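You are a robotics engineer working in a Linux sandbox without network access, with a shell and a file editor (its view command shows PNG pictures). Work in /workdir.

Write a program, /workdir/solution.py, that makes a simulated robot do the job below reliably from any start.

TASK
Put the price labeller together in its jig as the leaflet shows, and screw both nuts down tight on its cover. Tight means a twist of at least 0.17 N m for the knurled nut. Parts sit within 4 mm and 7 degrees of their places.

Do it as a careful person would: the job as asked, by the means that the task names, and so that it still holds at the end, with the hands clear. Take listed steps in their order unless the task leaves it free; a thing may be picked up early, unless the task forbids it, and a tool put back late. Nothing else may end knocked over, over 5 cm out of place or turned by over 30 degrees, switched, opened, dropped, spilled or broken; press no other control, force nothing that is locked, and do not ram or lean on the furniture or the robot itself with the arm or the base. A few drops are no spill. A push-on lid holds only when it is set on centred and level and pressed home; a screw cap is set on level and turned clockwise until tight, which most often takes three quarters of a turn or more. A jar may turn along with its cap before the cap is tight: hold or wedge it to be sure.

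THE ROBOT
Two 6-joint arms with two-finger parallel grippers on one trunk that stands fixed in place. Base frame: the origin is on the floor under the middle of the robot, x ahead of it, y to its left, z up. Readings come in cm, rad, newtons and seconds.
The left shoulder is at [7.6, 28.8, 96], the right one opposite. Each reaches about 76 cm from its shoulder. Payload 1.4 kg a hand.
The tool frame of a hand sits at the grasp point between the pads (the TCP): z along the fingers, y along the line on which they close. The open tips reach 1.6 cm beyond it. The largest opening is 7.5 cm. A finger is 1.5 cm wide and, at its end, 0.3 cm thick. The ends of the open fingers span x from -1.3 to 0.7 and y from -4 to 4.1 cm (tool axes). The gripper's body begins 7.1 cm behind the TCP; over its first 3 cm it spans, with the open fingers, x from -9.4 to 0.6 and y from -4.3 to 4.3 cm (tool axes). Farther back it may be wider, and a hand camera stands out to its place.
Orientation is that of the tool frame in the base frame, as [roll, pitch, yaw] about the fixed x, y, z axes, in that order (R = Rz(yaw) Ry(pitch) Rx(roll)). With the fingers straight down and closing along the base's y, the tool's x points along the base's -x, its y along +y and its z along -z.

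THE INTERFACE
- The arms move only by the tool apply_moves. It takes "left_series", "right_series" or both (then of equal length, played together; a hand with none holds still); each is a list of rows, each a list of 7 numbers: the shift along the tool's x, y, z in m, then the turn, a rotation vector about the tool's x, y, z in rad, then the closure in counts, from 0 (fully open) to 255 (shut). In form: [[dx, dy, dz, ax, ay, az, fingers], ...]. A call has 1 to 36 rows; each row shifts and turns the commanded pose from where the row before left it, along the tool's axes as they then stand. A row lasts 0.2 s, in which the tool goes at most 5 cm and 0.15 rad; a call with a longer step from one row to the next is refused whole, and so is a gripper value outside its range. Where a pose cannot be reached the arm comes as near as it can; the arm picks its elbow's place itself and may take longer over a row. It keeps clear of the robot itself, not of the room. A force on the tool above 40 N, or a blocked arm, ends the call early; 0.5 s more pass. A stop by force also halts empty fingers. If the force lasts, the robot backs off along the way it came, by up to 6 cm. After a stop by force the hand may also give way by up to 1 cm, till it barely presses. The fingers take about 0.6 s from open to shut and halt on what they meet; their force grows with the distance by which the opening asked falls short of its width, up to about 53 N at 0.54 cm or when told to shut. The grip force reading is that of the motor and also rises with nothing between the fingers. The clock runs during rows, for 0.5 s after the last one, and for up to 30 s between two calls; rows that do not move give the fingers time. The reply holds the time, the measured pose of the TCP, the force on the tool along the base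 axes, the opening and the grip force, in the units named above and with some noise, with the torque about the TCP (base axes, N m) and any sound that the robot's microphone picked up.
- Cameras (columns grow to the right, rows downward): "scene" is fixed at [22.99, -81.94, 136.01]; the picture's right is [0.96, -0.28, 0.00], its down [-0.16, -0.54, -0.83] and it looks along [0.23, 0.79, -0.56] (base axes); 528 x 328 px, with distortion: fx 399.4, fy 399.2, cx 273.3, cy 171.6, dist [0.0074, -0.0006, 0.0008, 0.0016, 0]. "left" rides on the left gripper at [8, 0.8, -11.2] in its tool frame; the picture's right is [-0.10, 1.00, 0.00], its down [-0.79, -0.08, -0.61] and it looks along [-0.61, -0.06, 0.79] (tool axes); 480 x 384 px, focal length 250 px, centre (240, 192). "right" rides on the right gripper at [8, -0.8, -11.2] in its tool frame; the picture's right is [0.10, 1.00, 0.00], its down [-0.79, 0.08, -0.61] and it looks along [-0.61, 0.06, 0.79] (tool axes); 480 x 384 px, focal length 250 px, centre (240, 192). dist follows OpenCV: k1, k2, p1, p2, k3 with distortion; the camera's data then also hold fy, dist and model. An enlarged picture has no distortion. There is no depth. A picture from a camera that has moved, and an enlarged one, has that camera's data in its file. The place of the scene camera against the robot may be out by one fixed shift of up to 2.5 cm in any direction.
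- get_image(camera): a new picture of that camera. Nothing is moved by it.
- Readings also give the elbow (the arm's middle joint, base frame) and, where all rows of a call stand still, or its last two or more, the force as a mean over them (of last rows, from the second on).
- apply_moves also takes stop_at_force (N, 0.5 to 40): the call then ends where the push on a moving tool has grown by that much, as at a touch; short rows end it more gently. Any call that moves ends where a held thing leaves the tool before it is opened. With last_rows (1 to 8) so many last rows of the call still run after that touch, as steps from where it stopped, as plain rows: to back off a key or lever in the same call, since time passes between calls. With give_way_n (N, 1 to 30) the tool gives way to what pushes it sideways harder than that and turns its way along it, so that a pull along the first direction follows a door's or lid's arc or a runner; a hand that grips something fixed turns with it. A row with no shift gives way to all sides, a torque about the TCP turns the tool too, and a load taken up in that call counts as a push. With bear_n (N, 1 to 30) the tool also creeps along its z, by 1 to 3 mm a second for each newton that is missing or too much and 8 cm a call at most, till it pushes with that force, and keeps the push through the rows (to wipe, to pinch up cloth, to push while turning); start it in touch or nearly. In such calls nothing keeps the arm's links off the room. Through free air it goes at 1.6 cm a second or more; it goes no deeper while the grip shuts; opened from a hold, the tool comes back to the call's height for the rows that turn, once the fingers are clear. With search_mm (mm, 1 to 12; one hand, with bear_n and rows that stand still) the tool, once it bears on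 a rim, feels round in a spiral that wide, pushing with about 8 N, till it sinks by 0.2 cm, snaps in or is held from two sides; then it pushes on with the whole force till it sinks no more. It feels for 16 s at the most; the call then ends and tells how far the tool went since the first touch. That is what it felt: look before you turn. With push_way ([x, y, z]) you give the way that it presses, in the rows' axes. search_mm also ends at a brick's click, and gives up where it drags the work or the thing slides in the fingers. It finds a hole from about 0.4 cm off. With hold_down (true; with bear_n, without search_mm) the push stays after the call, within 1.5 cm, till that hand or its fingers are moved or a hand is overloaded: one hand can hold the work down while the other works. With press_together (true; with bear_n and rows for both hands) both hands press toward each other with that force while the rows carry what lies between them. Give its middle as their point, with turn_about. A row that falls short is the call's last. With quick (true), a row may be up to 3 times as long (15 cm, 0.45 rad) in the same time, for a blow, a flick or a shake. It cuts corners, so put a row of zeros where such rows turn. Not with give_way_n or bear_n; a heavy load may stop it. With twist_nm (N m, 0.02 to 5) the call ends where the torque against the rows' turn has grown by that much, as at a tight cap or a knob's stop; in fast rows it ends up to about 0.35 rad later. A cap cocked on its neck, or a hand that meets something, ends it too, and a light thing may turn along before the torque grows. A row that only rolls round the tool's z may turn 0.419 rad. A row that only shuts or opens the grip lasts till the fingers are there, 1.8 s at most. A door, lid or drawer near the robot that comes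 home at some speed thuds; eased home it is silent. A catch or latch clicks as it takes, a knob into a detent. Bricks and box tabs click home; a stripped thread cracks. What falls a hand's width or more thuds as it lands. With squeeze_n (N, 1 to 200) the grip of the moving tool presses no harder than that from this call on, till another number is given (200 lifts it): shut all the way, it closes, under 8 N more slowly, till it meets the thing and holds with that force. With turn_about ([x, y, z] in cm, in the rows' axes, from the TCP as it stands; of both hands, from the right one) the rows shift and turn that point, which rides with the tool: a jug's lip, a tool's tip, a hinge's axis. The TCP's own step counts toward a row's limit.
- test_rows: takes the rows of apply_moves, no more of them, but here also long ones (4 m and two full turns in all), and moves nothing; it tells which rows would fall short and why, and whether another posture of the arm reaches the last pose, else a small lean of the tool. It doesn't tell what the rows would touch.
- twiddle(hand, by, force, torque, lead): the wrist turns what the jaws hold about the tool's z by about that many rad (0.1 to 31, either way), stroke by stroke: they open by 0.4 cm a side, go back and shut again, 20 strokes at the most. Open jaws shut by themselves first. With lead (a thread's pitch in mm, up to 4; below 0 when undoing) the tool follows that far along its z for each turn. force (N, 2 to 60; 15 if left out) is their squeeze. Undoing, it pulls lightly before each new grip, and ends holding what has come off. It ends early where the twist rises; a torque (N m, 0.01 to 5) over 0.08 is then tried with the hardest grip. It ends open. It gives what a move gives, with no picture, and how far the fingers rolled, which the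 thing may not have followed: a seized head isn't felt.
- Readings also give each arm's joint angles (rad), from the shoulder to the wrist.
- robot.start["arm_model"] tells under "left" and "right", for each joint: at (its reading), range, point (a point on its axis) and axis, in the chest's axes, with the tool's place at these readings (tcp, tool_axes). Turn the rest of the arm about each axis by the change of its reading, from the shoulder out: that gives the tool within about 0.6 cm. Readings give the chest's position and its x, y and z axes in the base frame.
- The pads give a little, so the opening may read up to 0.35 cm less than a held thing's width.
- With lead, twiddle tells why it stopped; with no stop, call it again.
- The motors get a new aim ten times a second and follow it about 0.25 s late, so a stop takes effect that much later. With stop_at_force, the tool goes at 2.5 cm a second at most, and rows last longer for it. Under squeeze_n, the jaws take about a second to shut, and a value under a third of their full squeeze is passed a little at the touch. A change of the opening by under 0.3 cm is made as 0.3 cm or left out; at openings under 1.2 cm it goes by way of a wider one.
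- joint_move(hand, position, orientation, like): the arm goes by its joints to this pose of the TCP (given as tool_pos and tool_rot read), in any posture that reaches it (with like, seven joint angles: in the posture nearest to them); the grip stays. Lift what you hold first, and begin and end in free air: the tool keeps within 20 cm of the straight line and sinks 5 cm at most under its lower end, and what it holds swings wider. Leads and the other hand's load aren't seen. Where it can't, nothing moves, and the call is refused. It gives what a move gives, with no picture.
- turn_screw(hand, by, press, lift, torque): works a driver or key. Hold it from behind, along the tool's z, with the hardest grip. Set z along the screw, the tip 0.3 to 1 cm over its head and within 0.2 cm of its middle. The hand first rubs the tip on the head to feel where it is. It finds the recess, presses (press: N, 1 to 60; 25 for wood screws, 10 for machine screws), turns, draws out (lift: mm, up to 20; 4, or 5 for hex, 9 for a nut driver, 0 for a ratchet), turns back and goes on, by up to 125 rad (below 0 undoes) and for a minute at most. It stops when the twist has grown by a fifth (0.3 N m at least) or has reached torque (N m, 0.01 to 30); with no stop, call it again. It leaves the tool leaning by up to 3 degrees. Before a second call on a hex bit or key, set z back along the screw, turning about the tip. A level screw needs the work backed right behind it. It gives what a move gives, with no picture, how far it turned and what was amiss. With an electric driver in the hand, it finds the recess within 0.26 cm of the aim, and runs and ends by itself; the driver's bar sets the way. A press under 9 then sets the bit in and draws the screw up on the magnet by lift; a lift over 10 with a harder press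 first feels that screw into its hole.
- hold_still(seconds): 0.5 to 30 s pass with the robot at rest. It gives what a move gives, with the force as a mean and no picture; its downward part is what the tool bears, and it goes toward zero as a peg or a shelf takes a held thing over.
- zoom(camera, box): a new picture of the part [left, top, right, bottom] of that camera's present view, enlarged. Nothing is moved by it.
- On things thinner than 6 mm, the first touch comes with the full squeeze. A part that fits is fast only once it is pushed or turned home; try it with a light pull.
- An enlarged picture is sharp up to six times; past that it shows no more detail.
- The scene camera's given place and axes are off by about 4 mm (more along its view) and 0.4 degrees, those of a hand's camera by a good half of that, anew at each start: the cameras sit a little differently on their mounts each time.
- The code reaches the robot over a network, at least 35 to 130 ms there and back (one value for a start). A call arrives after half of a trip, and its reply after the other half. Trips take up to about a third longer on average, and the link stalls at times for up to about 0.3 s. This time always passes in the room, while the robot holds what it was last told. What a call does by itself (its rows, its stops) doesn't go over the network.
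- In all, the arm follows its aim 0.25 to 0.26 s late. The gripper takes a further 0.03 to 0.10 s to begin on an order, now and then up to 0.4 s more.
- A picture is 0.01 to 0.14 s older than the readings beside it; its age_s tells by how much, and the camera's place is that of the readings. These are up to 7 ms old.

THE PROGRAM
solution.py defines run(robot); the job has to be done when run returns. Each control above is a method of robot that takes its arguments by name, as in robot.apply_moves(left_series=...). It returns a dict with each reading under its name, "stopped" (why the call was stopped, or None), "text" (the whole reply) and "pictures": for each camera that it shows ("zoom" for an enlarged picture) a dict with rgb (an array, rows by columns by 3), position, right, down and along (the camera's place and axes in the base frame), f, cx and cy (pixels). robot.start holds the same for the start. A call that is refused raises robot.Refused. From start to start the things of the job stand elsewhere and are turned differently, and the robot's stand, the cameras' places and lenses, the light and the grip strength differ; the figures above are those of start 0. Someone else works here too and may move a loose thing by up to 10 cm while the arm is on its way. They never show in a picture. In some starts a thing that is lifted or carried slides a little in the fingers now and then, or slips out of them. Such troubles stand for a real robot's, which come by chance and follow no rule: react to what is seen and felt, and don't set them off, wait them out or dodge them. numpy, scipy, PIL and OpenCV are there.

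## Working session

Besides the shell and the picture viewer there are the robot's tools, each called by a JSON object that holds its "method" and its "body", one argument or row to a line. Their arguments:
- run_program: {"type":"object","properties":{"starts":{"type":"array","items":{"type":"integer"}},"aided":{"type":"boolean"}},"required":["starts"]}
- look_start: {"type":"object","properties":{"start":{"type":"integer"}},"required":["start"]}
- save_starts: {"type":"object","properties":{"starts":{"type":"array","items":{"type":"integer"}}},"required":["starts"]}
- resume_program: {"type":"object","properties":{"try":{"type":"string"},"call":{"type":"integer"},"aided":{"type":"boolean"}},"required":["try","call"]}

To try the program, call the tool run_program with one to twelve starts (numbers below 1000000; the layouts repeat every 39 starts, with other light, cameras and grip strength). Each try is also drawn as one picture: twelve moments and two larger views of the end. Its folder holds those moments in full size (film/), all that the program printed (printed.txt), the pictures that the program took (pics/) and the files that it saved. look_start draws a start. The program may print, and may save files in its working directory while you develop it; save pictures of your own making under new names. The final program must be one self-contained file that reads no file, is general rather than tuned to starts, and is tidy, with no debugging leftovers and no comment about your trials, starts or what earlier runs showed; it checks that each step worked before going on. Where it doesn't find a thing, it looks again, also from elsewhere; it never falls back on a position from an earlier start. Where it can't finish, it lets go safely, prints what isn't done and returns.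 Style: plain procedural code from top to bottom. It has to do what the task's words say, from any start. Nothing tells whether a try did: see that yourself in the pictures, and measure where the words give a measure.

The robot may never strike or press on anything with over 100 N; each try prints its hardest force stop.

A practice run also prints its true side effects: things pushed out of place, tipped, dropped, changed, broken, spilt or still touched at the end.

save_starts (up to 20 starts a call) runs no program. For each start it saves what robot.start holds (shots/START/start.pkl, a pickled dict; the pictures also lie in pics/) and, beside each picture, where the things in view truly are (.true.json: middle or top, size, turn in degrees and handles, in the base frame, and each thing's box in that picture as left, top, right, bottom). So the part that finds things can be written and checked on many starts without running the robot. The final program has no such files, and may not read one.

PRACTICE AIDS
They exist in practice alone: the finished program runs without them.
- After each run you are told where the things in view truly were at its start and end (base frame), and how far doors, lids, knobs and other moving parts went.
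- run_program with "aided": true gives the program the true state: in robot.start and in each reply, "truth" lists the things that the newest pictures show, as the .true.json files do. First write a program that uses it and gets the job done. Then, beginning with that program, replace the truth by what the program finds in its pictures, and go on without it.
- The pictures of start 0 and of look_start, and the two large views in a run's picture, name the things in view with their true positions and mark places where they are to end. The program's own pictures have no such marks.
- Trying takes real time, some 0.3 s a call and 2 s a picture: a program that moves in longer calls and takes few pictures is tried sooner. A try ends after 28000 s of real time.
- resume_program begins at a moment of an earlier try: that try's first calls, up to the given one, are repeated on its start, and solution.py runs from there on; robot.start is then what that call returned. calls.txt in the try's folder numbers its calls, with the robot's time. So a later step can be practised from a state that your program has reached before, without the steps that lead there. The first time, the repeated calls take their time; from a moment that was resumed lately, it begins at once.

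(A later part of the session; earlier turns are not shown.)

View /tmp/a.png

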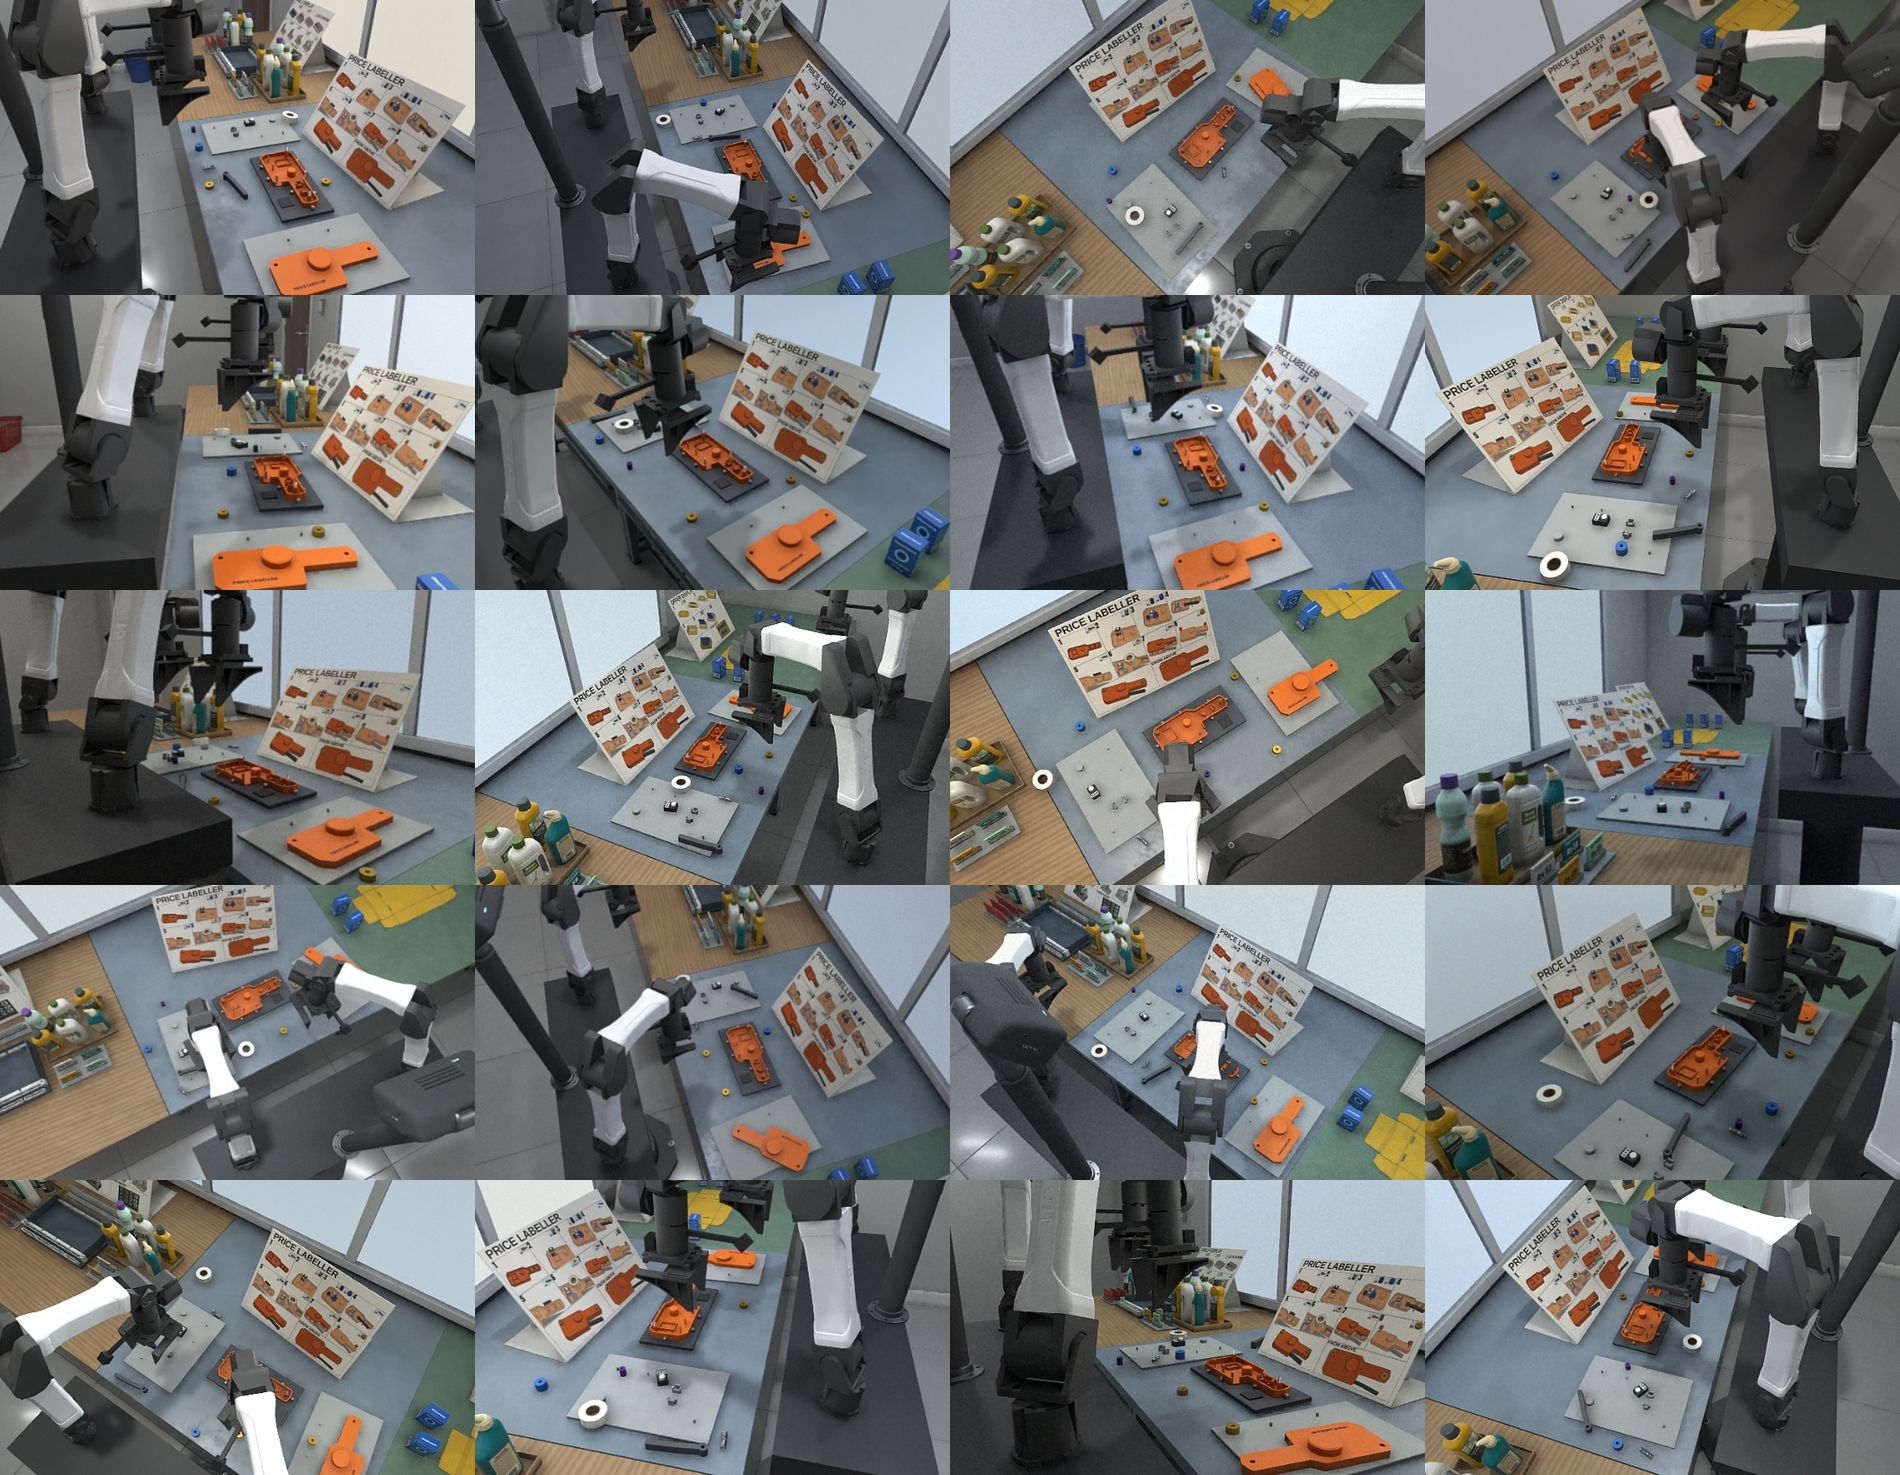

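```bash
cd /workdir; python3 - <<'EOF'
import json,glob,pickle
import numpy as np
for s in range(20):
    T={}
    for c in ('scene','left','right'):
        for t in json.load(open(f'shots/{s}/pics/000_{c}.true.json'))['things']:
            T[(t['name'],tuple(t['centre']))]=t
    st=pickle.load(open(f'shots/{s}/start.pkl','rb'))
    print('==',s,st['pictures']['scene']['position'],st['left_tool_pos'],st['left_tool_rot'],st['right_tool_pos'],st['right_tool_rot'], st['pictures']['left']['f'])
    print('; '.join(f"{t['name'].split()[-1]} {t['centre']} y{t.get('yaw',999):.0f}".replace(', ',',')+(f" t{t['tilt']}" if t.get('tilt') else '') for t in T.values()))
EOF

```

```text
== 0 [ 22.99 -81.94 136.01] [24.76, 11.48, 102.45] [-3.136, -0.002, 3.138] [25.25, -10.23, 102.54] [3.135, -0.002, -3.138] 249.8
roll [69.9,25.2,75.6] y-19 t12; wheel [35.4,15.9,75.0] y-136; roller [35.4,27.7,75.0] y15; head [55.0,25.5,75.9] y-90; spring [36.5,4.5,74.6] y179; lever [41.7,-6.2,75.0] y-68; cover [53.5,-38.6,76.1] y1; nut [34.8,-4.0,74.6] y-125; nut [66.2,-11.7,74.6] y-49; case [56.2,-8.9,77.3] y-90; jig [56.0,-9.0,75.2] y-90; board [53.5,21.0,75.2] y-90
== 1 [ 12.52 -84.74 180.2 ] [23.66, 49.06, 102.91] [3.124, 0.0, -3.14] [28.27, -43.13, 96.81] [-3.13, -0.002, -3.141] 249.8
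roll [30.2,34.7,75.1] y155; wheel [47.7,39.8,75.8] y-62; roller [74.1,29.6,75.0] y89; head [52.3,32.8,75.9] y127; spring [39.8,21.6,75.4] y0; lever [49.5,19.2,75.0] y-6; cover [47.0,-30.3,76.1] y-3; nut [61.9,-21.9,75.4] y-148; nut [61.2,-14.5,74.6] y145; board [47.2,-27.0,74.8] y-93; box [61.0,-48.5,78.1] y-86; ear [56.1,-63.9,74.1] y999; board [48.5,31.0,75.2] y-90; ticket [53.6,62.2,77.1] y-90
== 2 [ 30.95  28.31 177.77] [26.79, 45.62, 96.88] [3.129, -0.005, -3.142] [30.85, -12.49, 97.02] [3.136, -0.002, -3.14] 249.8
roll [56.4,26.5,75.9] y-105; wheel [72.3,20.9,75.0] y132; roller [65.7,28.5,75.8] y-102; head [49.4,18.2,75.9] y-1; spring [45.2,-2.3,74.6] y135; lever [39.7,20.4,75.8] y97; cover [48.1,-34.8,76.1] y166; nut [63.8,-31.8,75.4] y24; nut [42.5,-21.6,74.6] y114; jig [56.0,-9.0,75.2] y-90; case [56.2,-8.9,77.3] y-90; ticket [58.6,52.2,77.1] y-90; board [50.3,21.5,75.2] y-94; board [51.3,-38.2,74.8] y-86; ticket [58.6,61.8,77.1] y-90; ticket [63.4,52.2,77.1] y-90
== 3 [ -6.29  56.18 191.23] [30.77, 12.78, 97.0] [-3.136, 0.0, 3.138] [30.1, -14.45, 97.01] [3.133, 0.002, -3.14] 249.8
roll [38.6,16.1,75.9] y85; wheel [69.0,29.5,75.0] y-59; roller [43.9,19.3,75.8] y87; head [50.8,22.9,75.9] y-167; spring [35.4,28.8,75.4] y59; lever [29.3,30.8,75.0] y100; cover [47.7,-36.7,76.1] y180; nut [49.5,-20.7,74.6] y2; nut [41.3,-23.8,75.2] y-64 t42; board [48.5,26.0,75.2] y-90; jig [51.0,-4.0,75.2] y-90; case [51.2,-3.9,77.3] y-90; board [47.6,-34.5,74.8] y-93
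== 4 [ 21.61 -83.8  112.92] [33.07, 21.89, 99.71] [3.135, 0.007, -3.14] [26.99, -3.76, 97.03] [3.135, 0.0, -3.136] 249.8
roll [29.4,43.2,75.6] y174 t12; wheel [30.0,8.9,75.0] y-106; roller [38.5,23.9,75.8] y-39; head [34.8,28.5,75.9] y119; spring [54.7,28.4,74.6] y-94 t158; lever [45.0,45.0,75.0] y1; cover [35.5,-33.5,76.1] y2; nut [26.3,-13.1,74.6] y-44; nut [43.4,-23.7,75.4] y48; case [41.2,1.1,77.3] y-90; jig [41.0,1.0,75.2] y-90; board [37.7,31.8,75.2] y-90; board [35.4,-30.2,74.8] y-88; leaflet [67.0,1.6,87.3] y-83; bottle [56.6,55.1,82.9] y78
== 5 [  6.07 -77.32 139.05] [27.87, 43.66, 100.87] [3.129, -0.002, -3.14] [34.15, -19.69, 96.97] [3.138, -0.002, -3.14] 249.8
roll [44.3,21.8,75.9] y147; wheel [35.7,21.0,75.0] y-112; roller [37.0,4.1,75.0] y152; head [51.8,16.2,75.9] y173; spring [63.2,10.4,75.2] y86 t19; lever [43.8,32.6,74.7] y-6 t90; cover [53.4,-42.3,76.1] y0; nut [39.6,-21.9,74.6] y177; nut [67.6,-26.0,74.6] y-100; jig [56.0,-9.0,75.2] y-90; case [56.2,-8.9,77.3] y-90; board [53.5,-39.0,74.8] y-90; ticket [58.6,52.2,77.1] y-90; ticket [58.6,61.8,77.1] y-90; board [53.5,21.0,75.2] y-90; ticket [63.4,52.2,77.1] y-90
== 6 [ 16.23 -81.68 135.83] [30.88, 12.45, 97.0] [-3.138, -0.002, 3.138] [27.41, -19.02, 101.99] [3.136, 0.0, -3.14] 249.8
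roll [55.1,18.7,75.6] y27 t11; wheel [25.3,3.7,75.0] y-134; roller [52.3,-13.0,75.0] y75; head [41.8,19.6,75.9] y32; spring [56.5,30.4,74.6] y64 t159; lever [28.5,31.5,75.7] y-85 t7; cover [37.9,-41.6,76.1] y4; nut [51.0,-29.1,75.4] y86; nut [28.1,-19.5,74.6] y174; board [38.5,21.0,75.2] y-90; case [41.2,-8.9,77.3] y-90; jig [41.0,-9.0,75.2] y-90; board [37.8,-38.3,74.8] y-86; leaflet [67.2,-8.2,87.3] y-90; bottle [56.6,45.1,82.9] y78
== 7 [ 31.8   85.36 137.25] [33.69, 20.77, 96.99] [3.138, 0.005, -3.141] [30.88, -12.64, 97.0] [3.142, 0.003, -3.136] 249.8
roll [60.8,43.3,75.5] y-17 t9; wheel [48.5,36.9,75.8] y-167; roller [41.3,12.3,75.0] y136; head [55.5,29.5,75.9] y86; spring [36.1,16.9,74.6] y58; lever [37.2,30.3,75.7] y32 t7; cover [51.5,-30.9,76.1] y2; nut [38.2,-1.1,74.6] y71; nut [64.6,-18.8,75.4] y-79; board [53.5,31.0,75.2] y-90; board [51.4,-27.6,74.8] y-88; jig [56.0,1.0,75.2] y-90; case [56.2,1.1,77.3] y-90
== 8 [-10.12 -83.85 105.7 ] [30.37, 13.72, 97.01] [-3.136, -0.002, 3.14] [31.26, -11.52, 96.99] [3.135, 0.0, -3.14] 249.8
roll [55.0,32.9,75.7] y91 t12; wheel [45.2,30.8,75.8] y-132; roller [37.8,16.9,75.8] y64; head [41.9,23.2,75.9] y-112; spring [62.7,24.5,74.6] y120; lever [30.7,-1.2,75.0] y-114; cover [42.4,-41.5,76.1] y2; nut [35.0,-50.4,74.6] y-50; nut [32.0,-12.9,74.6] y10; case [46.2,-8.9,77.3] y-90; jig [46.0,-9.0,75.2] y-90; board [42.8,21.4,75.2] y-89; board [42.3,-38.2,74.8] y-88; leaflet [73.4,-8.0,87.3] y-88
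== 9 [  8.63  93.97 157.47] [31.26, 11.43, 99.46] [-3.136, -0.002, 3.138] [25.16, -47.11, 100.58] [-3.131, 0.006, 3.14] 249.8
roll [56.7,16.7,75.9] y-81; wheel [44.1,2.5,75.0] y-150; roller [34.5,8.9,75.0] y-148; head [55.3,25.6,75.9] y105; spring [42.5,16.5,75.4] y-174; lever [42.1,34.2,75.8] y10; cover [50.6,-35.2,76.1] y-6; nut [37.7,-8.4,74.6] y140; nut [52.6,-22.5,75.4] y-115; board [53.5,26.0,75.2] y-90; case [56.2,-3.9,77.3] y-90; jig [56.0,-4.0,75.2] y-90; board [51.0,-31.9,74.8] y-96
== 10 [ 23.65  18.71 184.45] [30.64, 12.81, 97.03] [-3.131, -0.005, 3.138] [26.48, -45.68, 96.83] [-3.133, -0.009, 3.14] 249.8
roll [65.9,40.7,75.1] y-107; wheel [74.5,24.5,75.0] y19; roller [41.9,1.1,75.0] y50; head [55.0,30.5,75.9] y-90; spring [36.1,25.9,74.6] y-161; lever [39.2,18.2,75.8] y178; cover [48.0,-39.6,76.1] y-92; nut [63.0,-23.3,74.6] y-176; nut [36.8,-20.0,74.6] y-98; board [53.5,26.0,75.2] y-90; board [53.3,-35.1,74.8] y-91; case [56.2,-3.9,77.3] y-90; jig [56.0,-4.0,75.2] y-90; box [66.0,-53.5,78.1] y-86
== 11 [ 16.11 128.57 110.53] [24.22, 48.48, 101.78] [3.127, -0.002, -3.138] [26.7, -6.81, 101.94] [3.136, 0.012, -3.14] 249.8
roll [67.6,34.8,75.1] y98; wheel [51.4,21.3,75.8] y95; roller [31.4,17.6,75.0] y-59; head [44.3,32.9,75.9] y19; spring [60.2,25.9,74.6] y-74; lever [25.7,37.0,75.0] y-101; cover [43.4,-32.3,76.1] y0; nut [44.6,-23.3,75.4] y-84; nut [35.9,-16.5,74.6] y-23; jig [46.0,1.0,75.2] y-90; case [46.2,1.1,77.3] y-90; ticket [48.6,62.2,77.1] y-90; board [43.5,31.0,75.2] y-90; board [43.5,-29.0,74.8] y-90; ticket [53.4,62.2,77.1] y-90; ticket [48.6,71.8,77.1] y-90
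== 12 [  3.11  32.92 214.41] [33.79, 24.87, 96.92] [-3.136, -0.002, 3.14] [32.16, -9.01, 96.98] [-3.138, 0.002, -3.138] 249.8
roll [39.6,12.3,75.1] y-166; wheel [56.1,43.8,75.0] y175; roller [69.8,32.0,75.0] y3; head [48.7,33.0,75.9] y-178; spring [36.0,38.8,75.4] y24; lever [41.5,32.1,75.8] y-96; cover [54.4,-33.0,76.1] y24; nut [54.1,-16.2,74.6] y-102; nut [39.8,-3.2,74.6] y-171; board [49.3,28.0,75.2] y-95; jig [56.0,1.0,75.2] y-90; case [56.2,1.1,77.3] y-90; board [49.6,-31.3,74.8] y-82
== 13 [ 22.98 -74.57 200.14] [22.99, 49.65, 102.86] [3.122, 0.005, -3.14] [26.22, -7.32, 98.99] [3.135, 0.0, -3.138] 249.8
roll [43.0,37.0,75.7] y115 t13; wheel [66.5,4.3,75.0] y-138; roller [34.6,36.4,75.0] y132; head [55.0,30.5,75.9] y-90; spring [42.2,14.4,75.0] y84 t13; lever [64.4,24.2,75.8] y-41; cover [51.7,-35.8,76.1] y136; nut [44.0,-14.9,74.6] y161; nut [42.2,1.8,74.6] y99; jig [56.0,-4.0,75.2] y-90; case [56.2,-3.9,77.3] y-90; board [50.8,-33.8,74.8] y-84; ticket [58.6,57.2,77.1] y-90
== 14 [-13.89 -46.36 197.61] [23.16, 49.36, 96.92] [3.128, 0.002, -3.138] [31.66, -10.42, 97.0] [3.136, 0.0, -3.14] 249.8
roll [29.9,33.2,75.1] y162; wheel [71.7,31.1,75.0] y70; roller [59.5,45.0,75.0] y16; head [51.8,31.8,75.9] y167; spring [36.7,17.0,74.6] y-168; lever [36.2,11.3,75.0] y-11; cover [46.9,-33.9,76.1] y1; nut [48.6,-21.1,75.4] y-57; nut [64.0,-15.0,74.6] y177; jig [51.0,1.0,75.2] y-90; case [51.2,1.1,77.3] y-90; board [46.9,-30.6,74.8] y-89; ticket [53.6,62.2,77.1] y-90; board [48.5,31.0,75.2] y-90; ticket [58.4,62.2,77.1] y-90; ticket [53.6,71.8,77.1] y-90
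== 15 [ 12.59  70.37 141.21] [28.77, 16.86, 102.14] [-3.133, 0.0, 3.14] [30.64, -12.47, 97.01] [-3.136, -0.016, -3.138] 249.8
roll [74.2,32.8,75.1] y157; wheel [31.0,7.1,75.0] y3; roller [34.9,15.2,75.0] y-61; head [48.2,35.5,75.9] y92; spring [33.9,17.1,74.6] y-177 t86; lever [43.6,25.9,75.8] y-73; cover [47.8,-33.1,76.1] y2; nut [35.2,-13.7,74.6] y110; nut [34.2,-25.2,75.4] y167; jig [51.0,1.0,75.2] y-90; case [51.2,1.1,77.3] y-90; board [47.7,-29.8,74.8] y-88; board [46.1,34.0,75.2] y-91
== 16 [ 15.23 -16.52 178.57] [30.16, 25.75, 96.99] [3.138, 0.011, 3.14] [26.49, -6.78, 97.01] [3.14, 0.005, -3.136] 249.8
roll [70.7,39.5,75.1] y115; wheel [23.4,7.3,75.0] y137; roller [38.0,35.9,75.8] y-130; head [47.3,31.6,75.9] y95; spring [59.8,26.0,74.6] y-103; lever [24.3,33.7,75.0] y103; cover [41.9,-32.5,76.1] y6; nut [40.3,-22.4,75.4] y-107; nut [30.2,-3.6,74.6] y-80; board [43.5,31.0,75.2] y-90; jig [46.0,1.0,75.2] y-90; case [46.2,1.1,77.3] y-90; board [41.6,-29.2,74.8] y-84
== 17 [ 17.07  80.49 137.4 ] [34.75, 18.66, 96.98] [3.141, -0.002, 3.142] [25.86, -8.47, 101.68] [3.14, -0.005, -3.138] 249.8
roll [52.5,34.6,75.9] y-54; wheel [68.3,28.8,75.0] y-166; roller [52.0,21.7,75.8] y-154; head [42.7,21.5,75.9] y24; spring [25.8,34.1,74.6] y-84; lever [34.2,38.0,75.0] y12; cover [42.9,-37.1,76.1] y1; nut [30.3,-12.3,74.6] y-145; nut [55.9,-27.4,75.4] y178; board [43.4,25.7,75.2] y-91; case [46.2,-3.9,77.3] y-90; jig [46.0,-4.0,75.2] y-90; board [42.9,-33.8,74.8] y-89; bottle [61.6,50.1,82.9] y78
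== 18 [  3.54 -71.81 106.8 ] [30.12, 25.43, 100.01] [-3.138, -0.002, -3.14] [26.9, -4.82, 96.94] [-3.138, 0.004, -3.136] 249.8
roll [54.4,45.4,75.1] y107; wheel [45.3,23.8,75.8] y-14; roller [30.0,28.3,75.0] y-101; head [50.0,35.5,75.9] y-90; spring [38.5,24.3,75.4] y51; lever [74.8,28.0,75.0] y33; cover [43.2,-28.6,76.1] y172; nut [36.2,-17.6,75.4] y24; nut [36.3,2.9,74.6] y-52; board [48.5,31.0,75.2] y-90; jig [51.0,1.0,75.2] y-90; case [51.2,1.1,77.3] y-90; board [47.9,-25.6,74.8] y-94
== 19 [ 16.68  66.57 156.37] [28.6, 17.37, 101.41] [-3.142, 0.005, 3.14] [31.99, -9.59, 96.98] [-3.14, 0.003, -3.136] 249.8
roll [29.9,7.9,75.1] y-113; wheel [39.3,43.0,75.0] y-149; roller [45.2,21.7,75.8] y9; head [39.0,27.6,75.9] y-29; spring [31.9,42.8,74.6] y163 t135; lever [51.0,37.7,75.8] y-47; cover [42.9,-29.4,76.1] y-3; nut [33.5,-17.5,75.4] y-10; nut [57.4,-4.3,74.6] y129; jig [46.0,1.0,75.2] y-90; case [46.2,1.1,77.3] y-90; board [43.1,-26.1,74.8] y-93; board [41.0,30.0,75.2] y-89; leaflet [71.7,-3.2,87.3] y-93
```

```bash
cd /workdir
cat > kin.py <<'EOF'
import numpy as np
from scipy.spatial.transform import Rotation as Rot
def rv(v): return Rot.from_rotvec(v).as_matrix()
def rpy(a): return Rot.from_euler('xyz',a).as_matrix()
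def T(R,p):
    M=np.eye(4);M[:3,:3]=R;M[:3,3]=p;return M
J=[0,1,3,4,5,6]
class Arm:
    def __init__(s,m,chest=(0,0,96)):
        s.at=np.array(m['at'])[J];s.pt=np.array(m['point'])[J]+chest;s.ax=np.array(m['axis'])[J];s.ax/=np.linalg.norm(s.ax,axis=1)[:,None]
        s.rng=np.array(m['range'])[J]
        U,_,V=np.linalg.svd(np.array(m['tool_axes']).T);s.T0=T(U@V,np.array(m['tcp'])+chest)
    def fk(s,q,jac=False):
        M=np.eye(4);P=[];A=[]
        for i in range(6):
            P.append(M[:3,:3]@s.pt[i]+M[:3,3]);A.append(M[:3,:3]@s.ax[i])
            R=rv(s.ax[i]*(q[i]-s.at[i]));M=M@T(R,s.pt[i]-R@s.pt[i])
        M=M@s.T0
        if not jac: return M
        P=np.array(P);A=np.array(A)
        return M,np.vstack([np.cross(A,M[:3,3]-P).T,A.T]),P,A
    def ik(s,G,q):
        q=np.array(q,float)
        for _ in range(60):
            M,Jm,_,_=s.fk(q,True)
            e=np.r_[G[:3,3]-M[:3,3],20*Rot.from_matrix(G[:3,:3]@M[:3,:3].T).as_rotvec()]
            if np.linalg.norm(e)<1e-3: return q,True
            Jm[3:]*=20
            d=np.linalg.solve(Jm.T@Jm+0.05*np.eye(6),Jm.T@e);d*=min(1,0.3/abs(d).max())
            q=np.clip(q+d,s.rng[:,0],s.rng[:,1])
        return q,False
def grip_R(yaw,pitch):
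    return rv([0,0,np.radians(yaw)])@rv([0,-np.radians(pitch),0])@np.diag([-1.,1,-1])
EOF
python3 - <<'EOF'
import pickle,numpy as np
from kin import *
np.set_printoptions(precision=3,suppress=True,linewidth=150)
st=pickle.load(open('shots/0/start.pkl','rb'))
for h in ('left','right'):
    A=Arm(st['arm_model'][h])
    print(h,A.fk(np.array([0,0,np.pi/2,np.pi/2,np.pi/2,0]),True)[2:],A.fk(np.array([0,0,np.pi/2,np.pi/2,np.pi/2,0])))
A=Arm(st['arm_model']['right'])
# min pitch needed versus radius and relative yaw
for r in (45,50,54,58,62,66,70):
    row=[]
    for ry in (0,30,45,60,90,110):
        best=None
        for p in range(0,60,2):
            q,ok=A.ik(T(grip_R(ry,p),[6+r,-30,77]),[0,1,2,0.8,1.57,0])
            if ok: best=(p,round(q[2],2));break
        row.append(best)
    print(r,row)
EOF
```

```text
left (array([[  6.   ,  30.   ,  91.91 ],
       [  7.999,  29.994,  96.   ],
       [  8.   ,  29.997, 122.402],
       [ 32.497,  29.996, 128.397],
       [ 36.454,  30.001, 121.   ],
       [ 32.496,  30.002, 117.467]]), array([[ 0.,  0., -1.],
       [ 0.,  1.,  0.],
       [ 0.,  1.,  0.],
       [ 0.,  1.,  0.],
       [ 1.,  0.,  0.],
       [-0., -0.,  1.]])) [[ -1.      0.      0.     28.103]
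 [  0.      1.      0.     29.999]
 [ -0.      0.     -1.    104.372]
 [  0.      0.      0.      1.   ]]
right (array([[  6.   , -30.   ,  91.91 ],
       [  8.002, -30.   ,  96.   ],
       [  8.001, -29.997, 122.396],
       [ 32.498, -30.004, 128.406],
       [ 36.447, -29.999, 121.005],
       [ 32.501, -30.   , 117.476]]), array([[ 0.,  0.,  1.],
       [ 0.,  1.,  0.],
       [ 0.,  1.,  0.],
       [ 0.,  1., -0.],
       [-1.,  0., -0.],
       [ 0., -0., -1.]])) [[ -1.      0.      0.     28.101]
 [  0.      1.     -0.    -30.006]
 [ -0.     -0.     -1.    104.369]
 [  0.      0.      0.      1.   ]]
45 [(0, np.float64(1.03)), (0, np.float64(1.08)), (0, np.float64(1.14)), (0, np.float64(1.21)), (0, np.float64(1.38)), (0, np.float64(1.48))]
50 [(4, np.float64(0.55)), (2, np.float64(0.44)), (0, np.float64(0.41)), (0, np.float64(0.64)), (0, np.float64(0.95)), (0, np.float64(1.1))]
54 [(12, np.float64(0.31)), (14, np.float64(0.57)), (14, np.float64(0.5)), (14, np.float64(0.38)), None, (0, np.float64(0.58))]
58 [(22, np.float64(0.46)), (24, np.float64(0.48)), (26, np.float64(0.3)), (34, np.float64(0.35)), None, None]
62 [(32, np.float64(0.52)), (36, np.float64(0.56)), (42, np.float64(0.52)), (58, np.float64(0.37)), None, None]
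66 [(42, np.float64(0.49)), (48, np.float64(0.54)), (56, np.float64(0.3)), None, None, None]
70 [(54, np.float64(0.51)), None, None, None, None, None]
```

```bash
cd /workdir; cat > solution.py <<'EOF'
import numpy as np, sys, os, time
print(os.getcwd(), os.listdir('.'))
try:
    sys.path.insert(0,'/workdir'); import kin; print('import ok')
except Exception as e: print('noimport',e)
from scipy.spatial.transform import Rotation as Rot
def rv(v): return Rot.from_rotvec(v).as_matrix()
def grip_R(yaw,pitch):
    return rv([0,0,np.radians(yaw)])@rv([0,-np.radians(pitch),0])@np.diag([-1.,1,-1])
def show(tag,r,h='right'):
    print(tag,r['time_s'],r['stopped'],r[h+'_tool_pos'],r[h+'_tool_rot'],r[h+'_contact_force'],r[h+'_wrist_torque'],r[h+'_joint angles'],r[h+'_width'],r[h+'_finger_force'],list(r.get('pictures',{}).keys()))
def run(robot):
    R=grip_R(0,0)
    t=time.time()
    r=robot.joint_move(hand='right',position=[45,-20,90],orientation=list(Rot.from_matrix(R).as_euler('xyz')))
    print(r['text'], time.time()-t); print(type(r['right_tool_pos']), r.keys())
    show('jm',r)
    r=robot.hold_still(seconds=1);show('hold',r)
    t=time.time()
    r=robot.apply_moves(right_series=[[0,0,0,0,0,0,0]]);show('zero',r);print(r['text'], time.time()-t)
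    for ax in range(3):
        for sg in (1,-1,-1,1):
            for k in range(4):
                row=[0]*7;row[ax]=0.001*sg
                r=robot.apply_moves(right_series=[row]);show(f'ax{ax} {sg}',r)
    for ax in range(3):
        for sg in (1,-1):
            row=[0]*7;row[ax]=0.02*sg
            r=robot.apply_moves(right_series=[row]*2);show(f'big ax{ax} {sg}',r)
            r=robot.hold_still(seconds=1);show('hold',r)
    t=time.time();r=robot.get_image(camera='right');print(time.time()-t,r['text'],r.keys())
    t=time.time();r=robot.get_image(camera='scene');print(time.time()-t)
    r=robot.zoom(camera='scene',box=[130,20,370,200])
    r=robot.test_rows(right_series=[[-0.2,0,0,0,0,0,0]]);print(r)
EOF
```

```text
(no output)
```

{"method": "run_program", "body": {
  "starts": [0],
  "aided": true
}}

```text
start 0: the program ran to its end; ended at 61 s after 67 calls; force stops 0; side effects: none; picture: runs/003_start0/film.png
truly, at the start (base frame, cm): label roll middle [69.9, 25.2, 75.6], turned -19.0 degrees; feed wheel middle [35.4, 15.9, 75.0], turned -136.0 degrees; ink roller middle [35.4, 27.7, 75.0], turned 15.0 degrees; print head middle [55.0, 25.5, 75.9], turned -90.0 degrees; return spring middle [36.5, 4.5, 74.6], turned 179.0 degrees; squeeze lever middle [41.7, -6.2, 75.0], turned -68.0 degrees; labeller cover middle [53.5, -38.6, 76.1], turned 1.0 degrees; knurled nut middle [34.8, -4.0, 74.6], turned -125.0 degrees; knurled nut middle [66.2, -11.7, 74.6], turned -49.0 degrees; labeller case middle [56.2, -8.9, 77.3], turned -90.0 degrees; labeller jig middle [56.0, -9.0, 75.2], turned -90.0 degrees; labeller parts board middle [53.5, 21.0, 75.2], turned -90.0 degrees
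truly, at the end (base frame, cm): label roll middle [69.9, 25.2, 75.6], turned -19.0 degrees; feed wheel middle [35.4, 15.9, 75.0], turned -136.0 degrees; ink roller middle [35.4, 27.7, 75.0], turned 15.0 degrees; print head middle [55.0, 25.5, 75.9], turned -90.0 degrees; return spring middle [36.5, 4.5, 74.6], turned 179.0 degrees; squeeze lever middle [41.7, -6.2, 75.0], turned -68.0 degrees; labeller cover middle [53.5, -38.6, 76.1], turned 1.0 degrees; knurled nut middle [34.8, -4.0, 74.6], turned -125.0 degrees; knurled nut middle [66.2, -11.7, 74.6], turned -49.0 degrees; labeller jig middle [56.0, -9.0, 75.2], turned -90.0 degrees; labeller case middle [56.2, -8.9, 77.3], turned -90.0 degrees; cover board middle [53.4, -35.3, 74.8], turned -89.0 degrees; labeller leaflet middle [83.0, -4.0, 87.3], turned -82.0 degrees; labeller parts board middle [53.5, 21.0, 75.2], turned -90.0 degrees
5, 3.14] [0.3, -0.6, 0.8] [0.03, 0.0, 0.01] [0.229, 0.726, 0.0, 1.166, 1.255, 1.571, 0.23] 7.5 0.0 []
0.5229051113128662 taken dict_keys(['stopped', 'text', 'taken', 'truth', 'pictures'])
0.36808085441589355
{'stopped': None, 'text': 'right hand would fall short: row 1 (row 1: joint 4 at its end (1 is at the shoulder); short by 14.7 cm and 0.0 rad; no clear posture reaches the last pose from here)', 'right hand would fall short': 'row 1 (row 1: joint 4 at its end (1 is at the shoulder); short by 14.7 cm and 0.0 rad; no clear posture reaches the last pose from here)', 'truth': [{'name': 'label roll', 'centre': [69.9, 25.2, 75.6], 'size': [5.6, 5.6, 2.2], 'yaw': -19.0, 'tilt': 12, 'foot_top_z': [73.8, 77.4]}, {'name': 'feed wheel', 'centre': [35.4, 15.9, 75.0], 'size': [2.6, 2.5, 2.0], 'yaw': -136.0, 'tilt': 0, 'foot_top_z': [74.0, 76.0]}, {'name': 'ink roller', 'centre': [35.4, 27.7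, 75.0], 'size': [1.5, 1.5, 2.0], 'yaw': 15.0, 'tilt': 0, 'foot_top_z': [74.0, 76.0]}, {'name': 'print head', 'centre': [55.0, 25.5, 75.9], 'size': [2.4, 3.6, 2.2], 'yaw': -90.0, 'tilt': 0, 'foot_top_z': [74.8, 77.0]}, {'name': 'return spring', 'centre': [36.5, 4.5, 74.6], 'size': [4.0, 1.2, 1.2], 'yaw': 179.0, 'tilt': 0, 'foot_top_z': [74.0, 75.2]}, {'name': 'squeeze lever', 'centre': [41.7, -6.2, 75.0], 'size': [12.0, 2.5, 2.0], 'yaw': -68.0, 'tilt': 0, 'foot_top_z': [74.0, 76.0]}, {'name': 'labeller cover', 'centre': [53.5, -38.6, 76.1], 'size': [23.9, 10.0, 2.6], 'yaw': 1.0, 'tilt': 0, 'foot_top_z': [74.8, 77.4]}, {'name': 'knurled nut', 'centre': [34.8, -4.0, 74.6], 'size': [2.4, 2.3, 1.2], 'yaw': -125.0, 'tilt': 0, 'foot_top_z': [74.0, 75.2]}, {'name': 'knurled nut', 'centre': [66.2, -11.7, 74.6], 'size': [2.4, 2.3, 1.2], 'yaw': -49.0, 'tilt': 0, 'foot_top_z': [74.0, 75.2]}, {'name': 'labeller jig', 'centre': [56.0, -9.0, 75.2], 'size': [28.0, 14.0, 2.4], 'yaw': -90.0, 'tilt': 0, 'foot_top_z': [74.0, 76.4]}, {'name': 'labeller case', 'centre': [56.2, -8.9, 77.3], 'size': [23.9, 10.0, 4.0], 'yaw': -90.0, 'tilt': 0, 'foot_top_z': [75.3, 79.3]}, {'name': 'cover board', 'centre': [53.4, -35.3, 74.8], 'size': [20.0, 30.0, 1.6], 'yaw': -89.0, 'tilt': 0, 'foot_top_z': [74.0, 75.6]}, {'name': 'labeller leaflet', 'centre': [83.0, -4.0, 87.3], 'size': [42.0, 19.3, 26.5], 'yaw': -82.0, 'tilt': 0, 'foot_top_z': [74.0, 100.5]}, {'name': 'labeller parts board', 'centre': [53.5, 21.0, 75.2], 'size': [20.0, 30.0, 2.4], 'yaw': -90.0, 'tilt': 0, 'foot_top_z': [74.0, 76.4]}], 'pictures': {}}
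```

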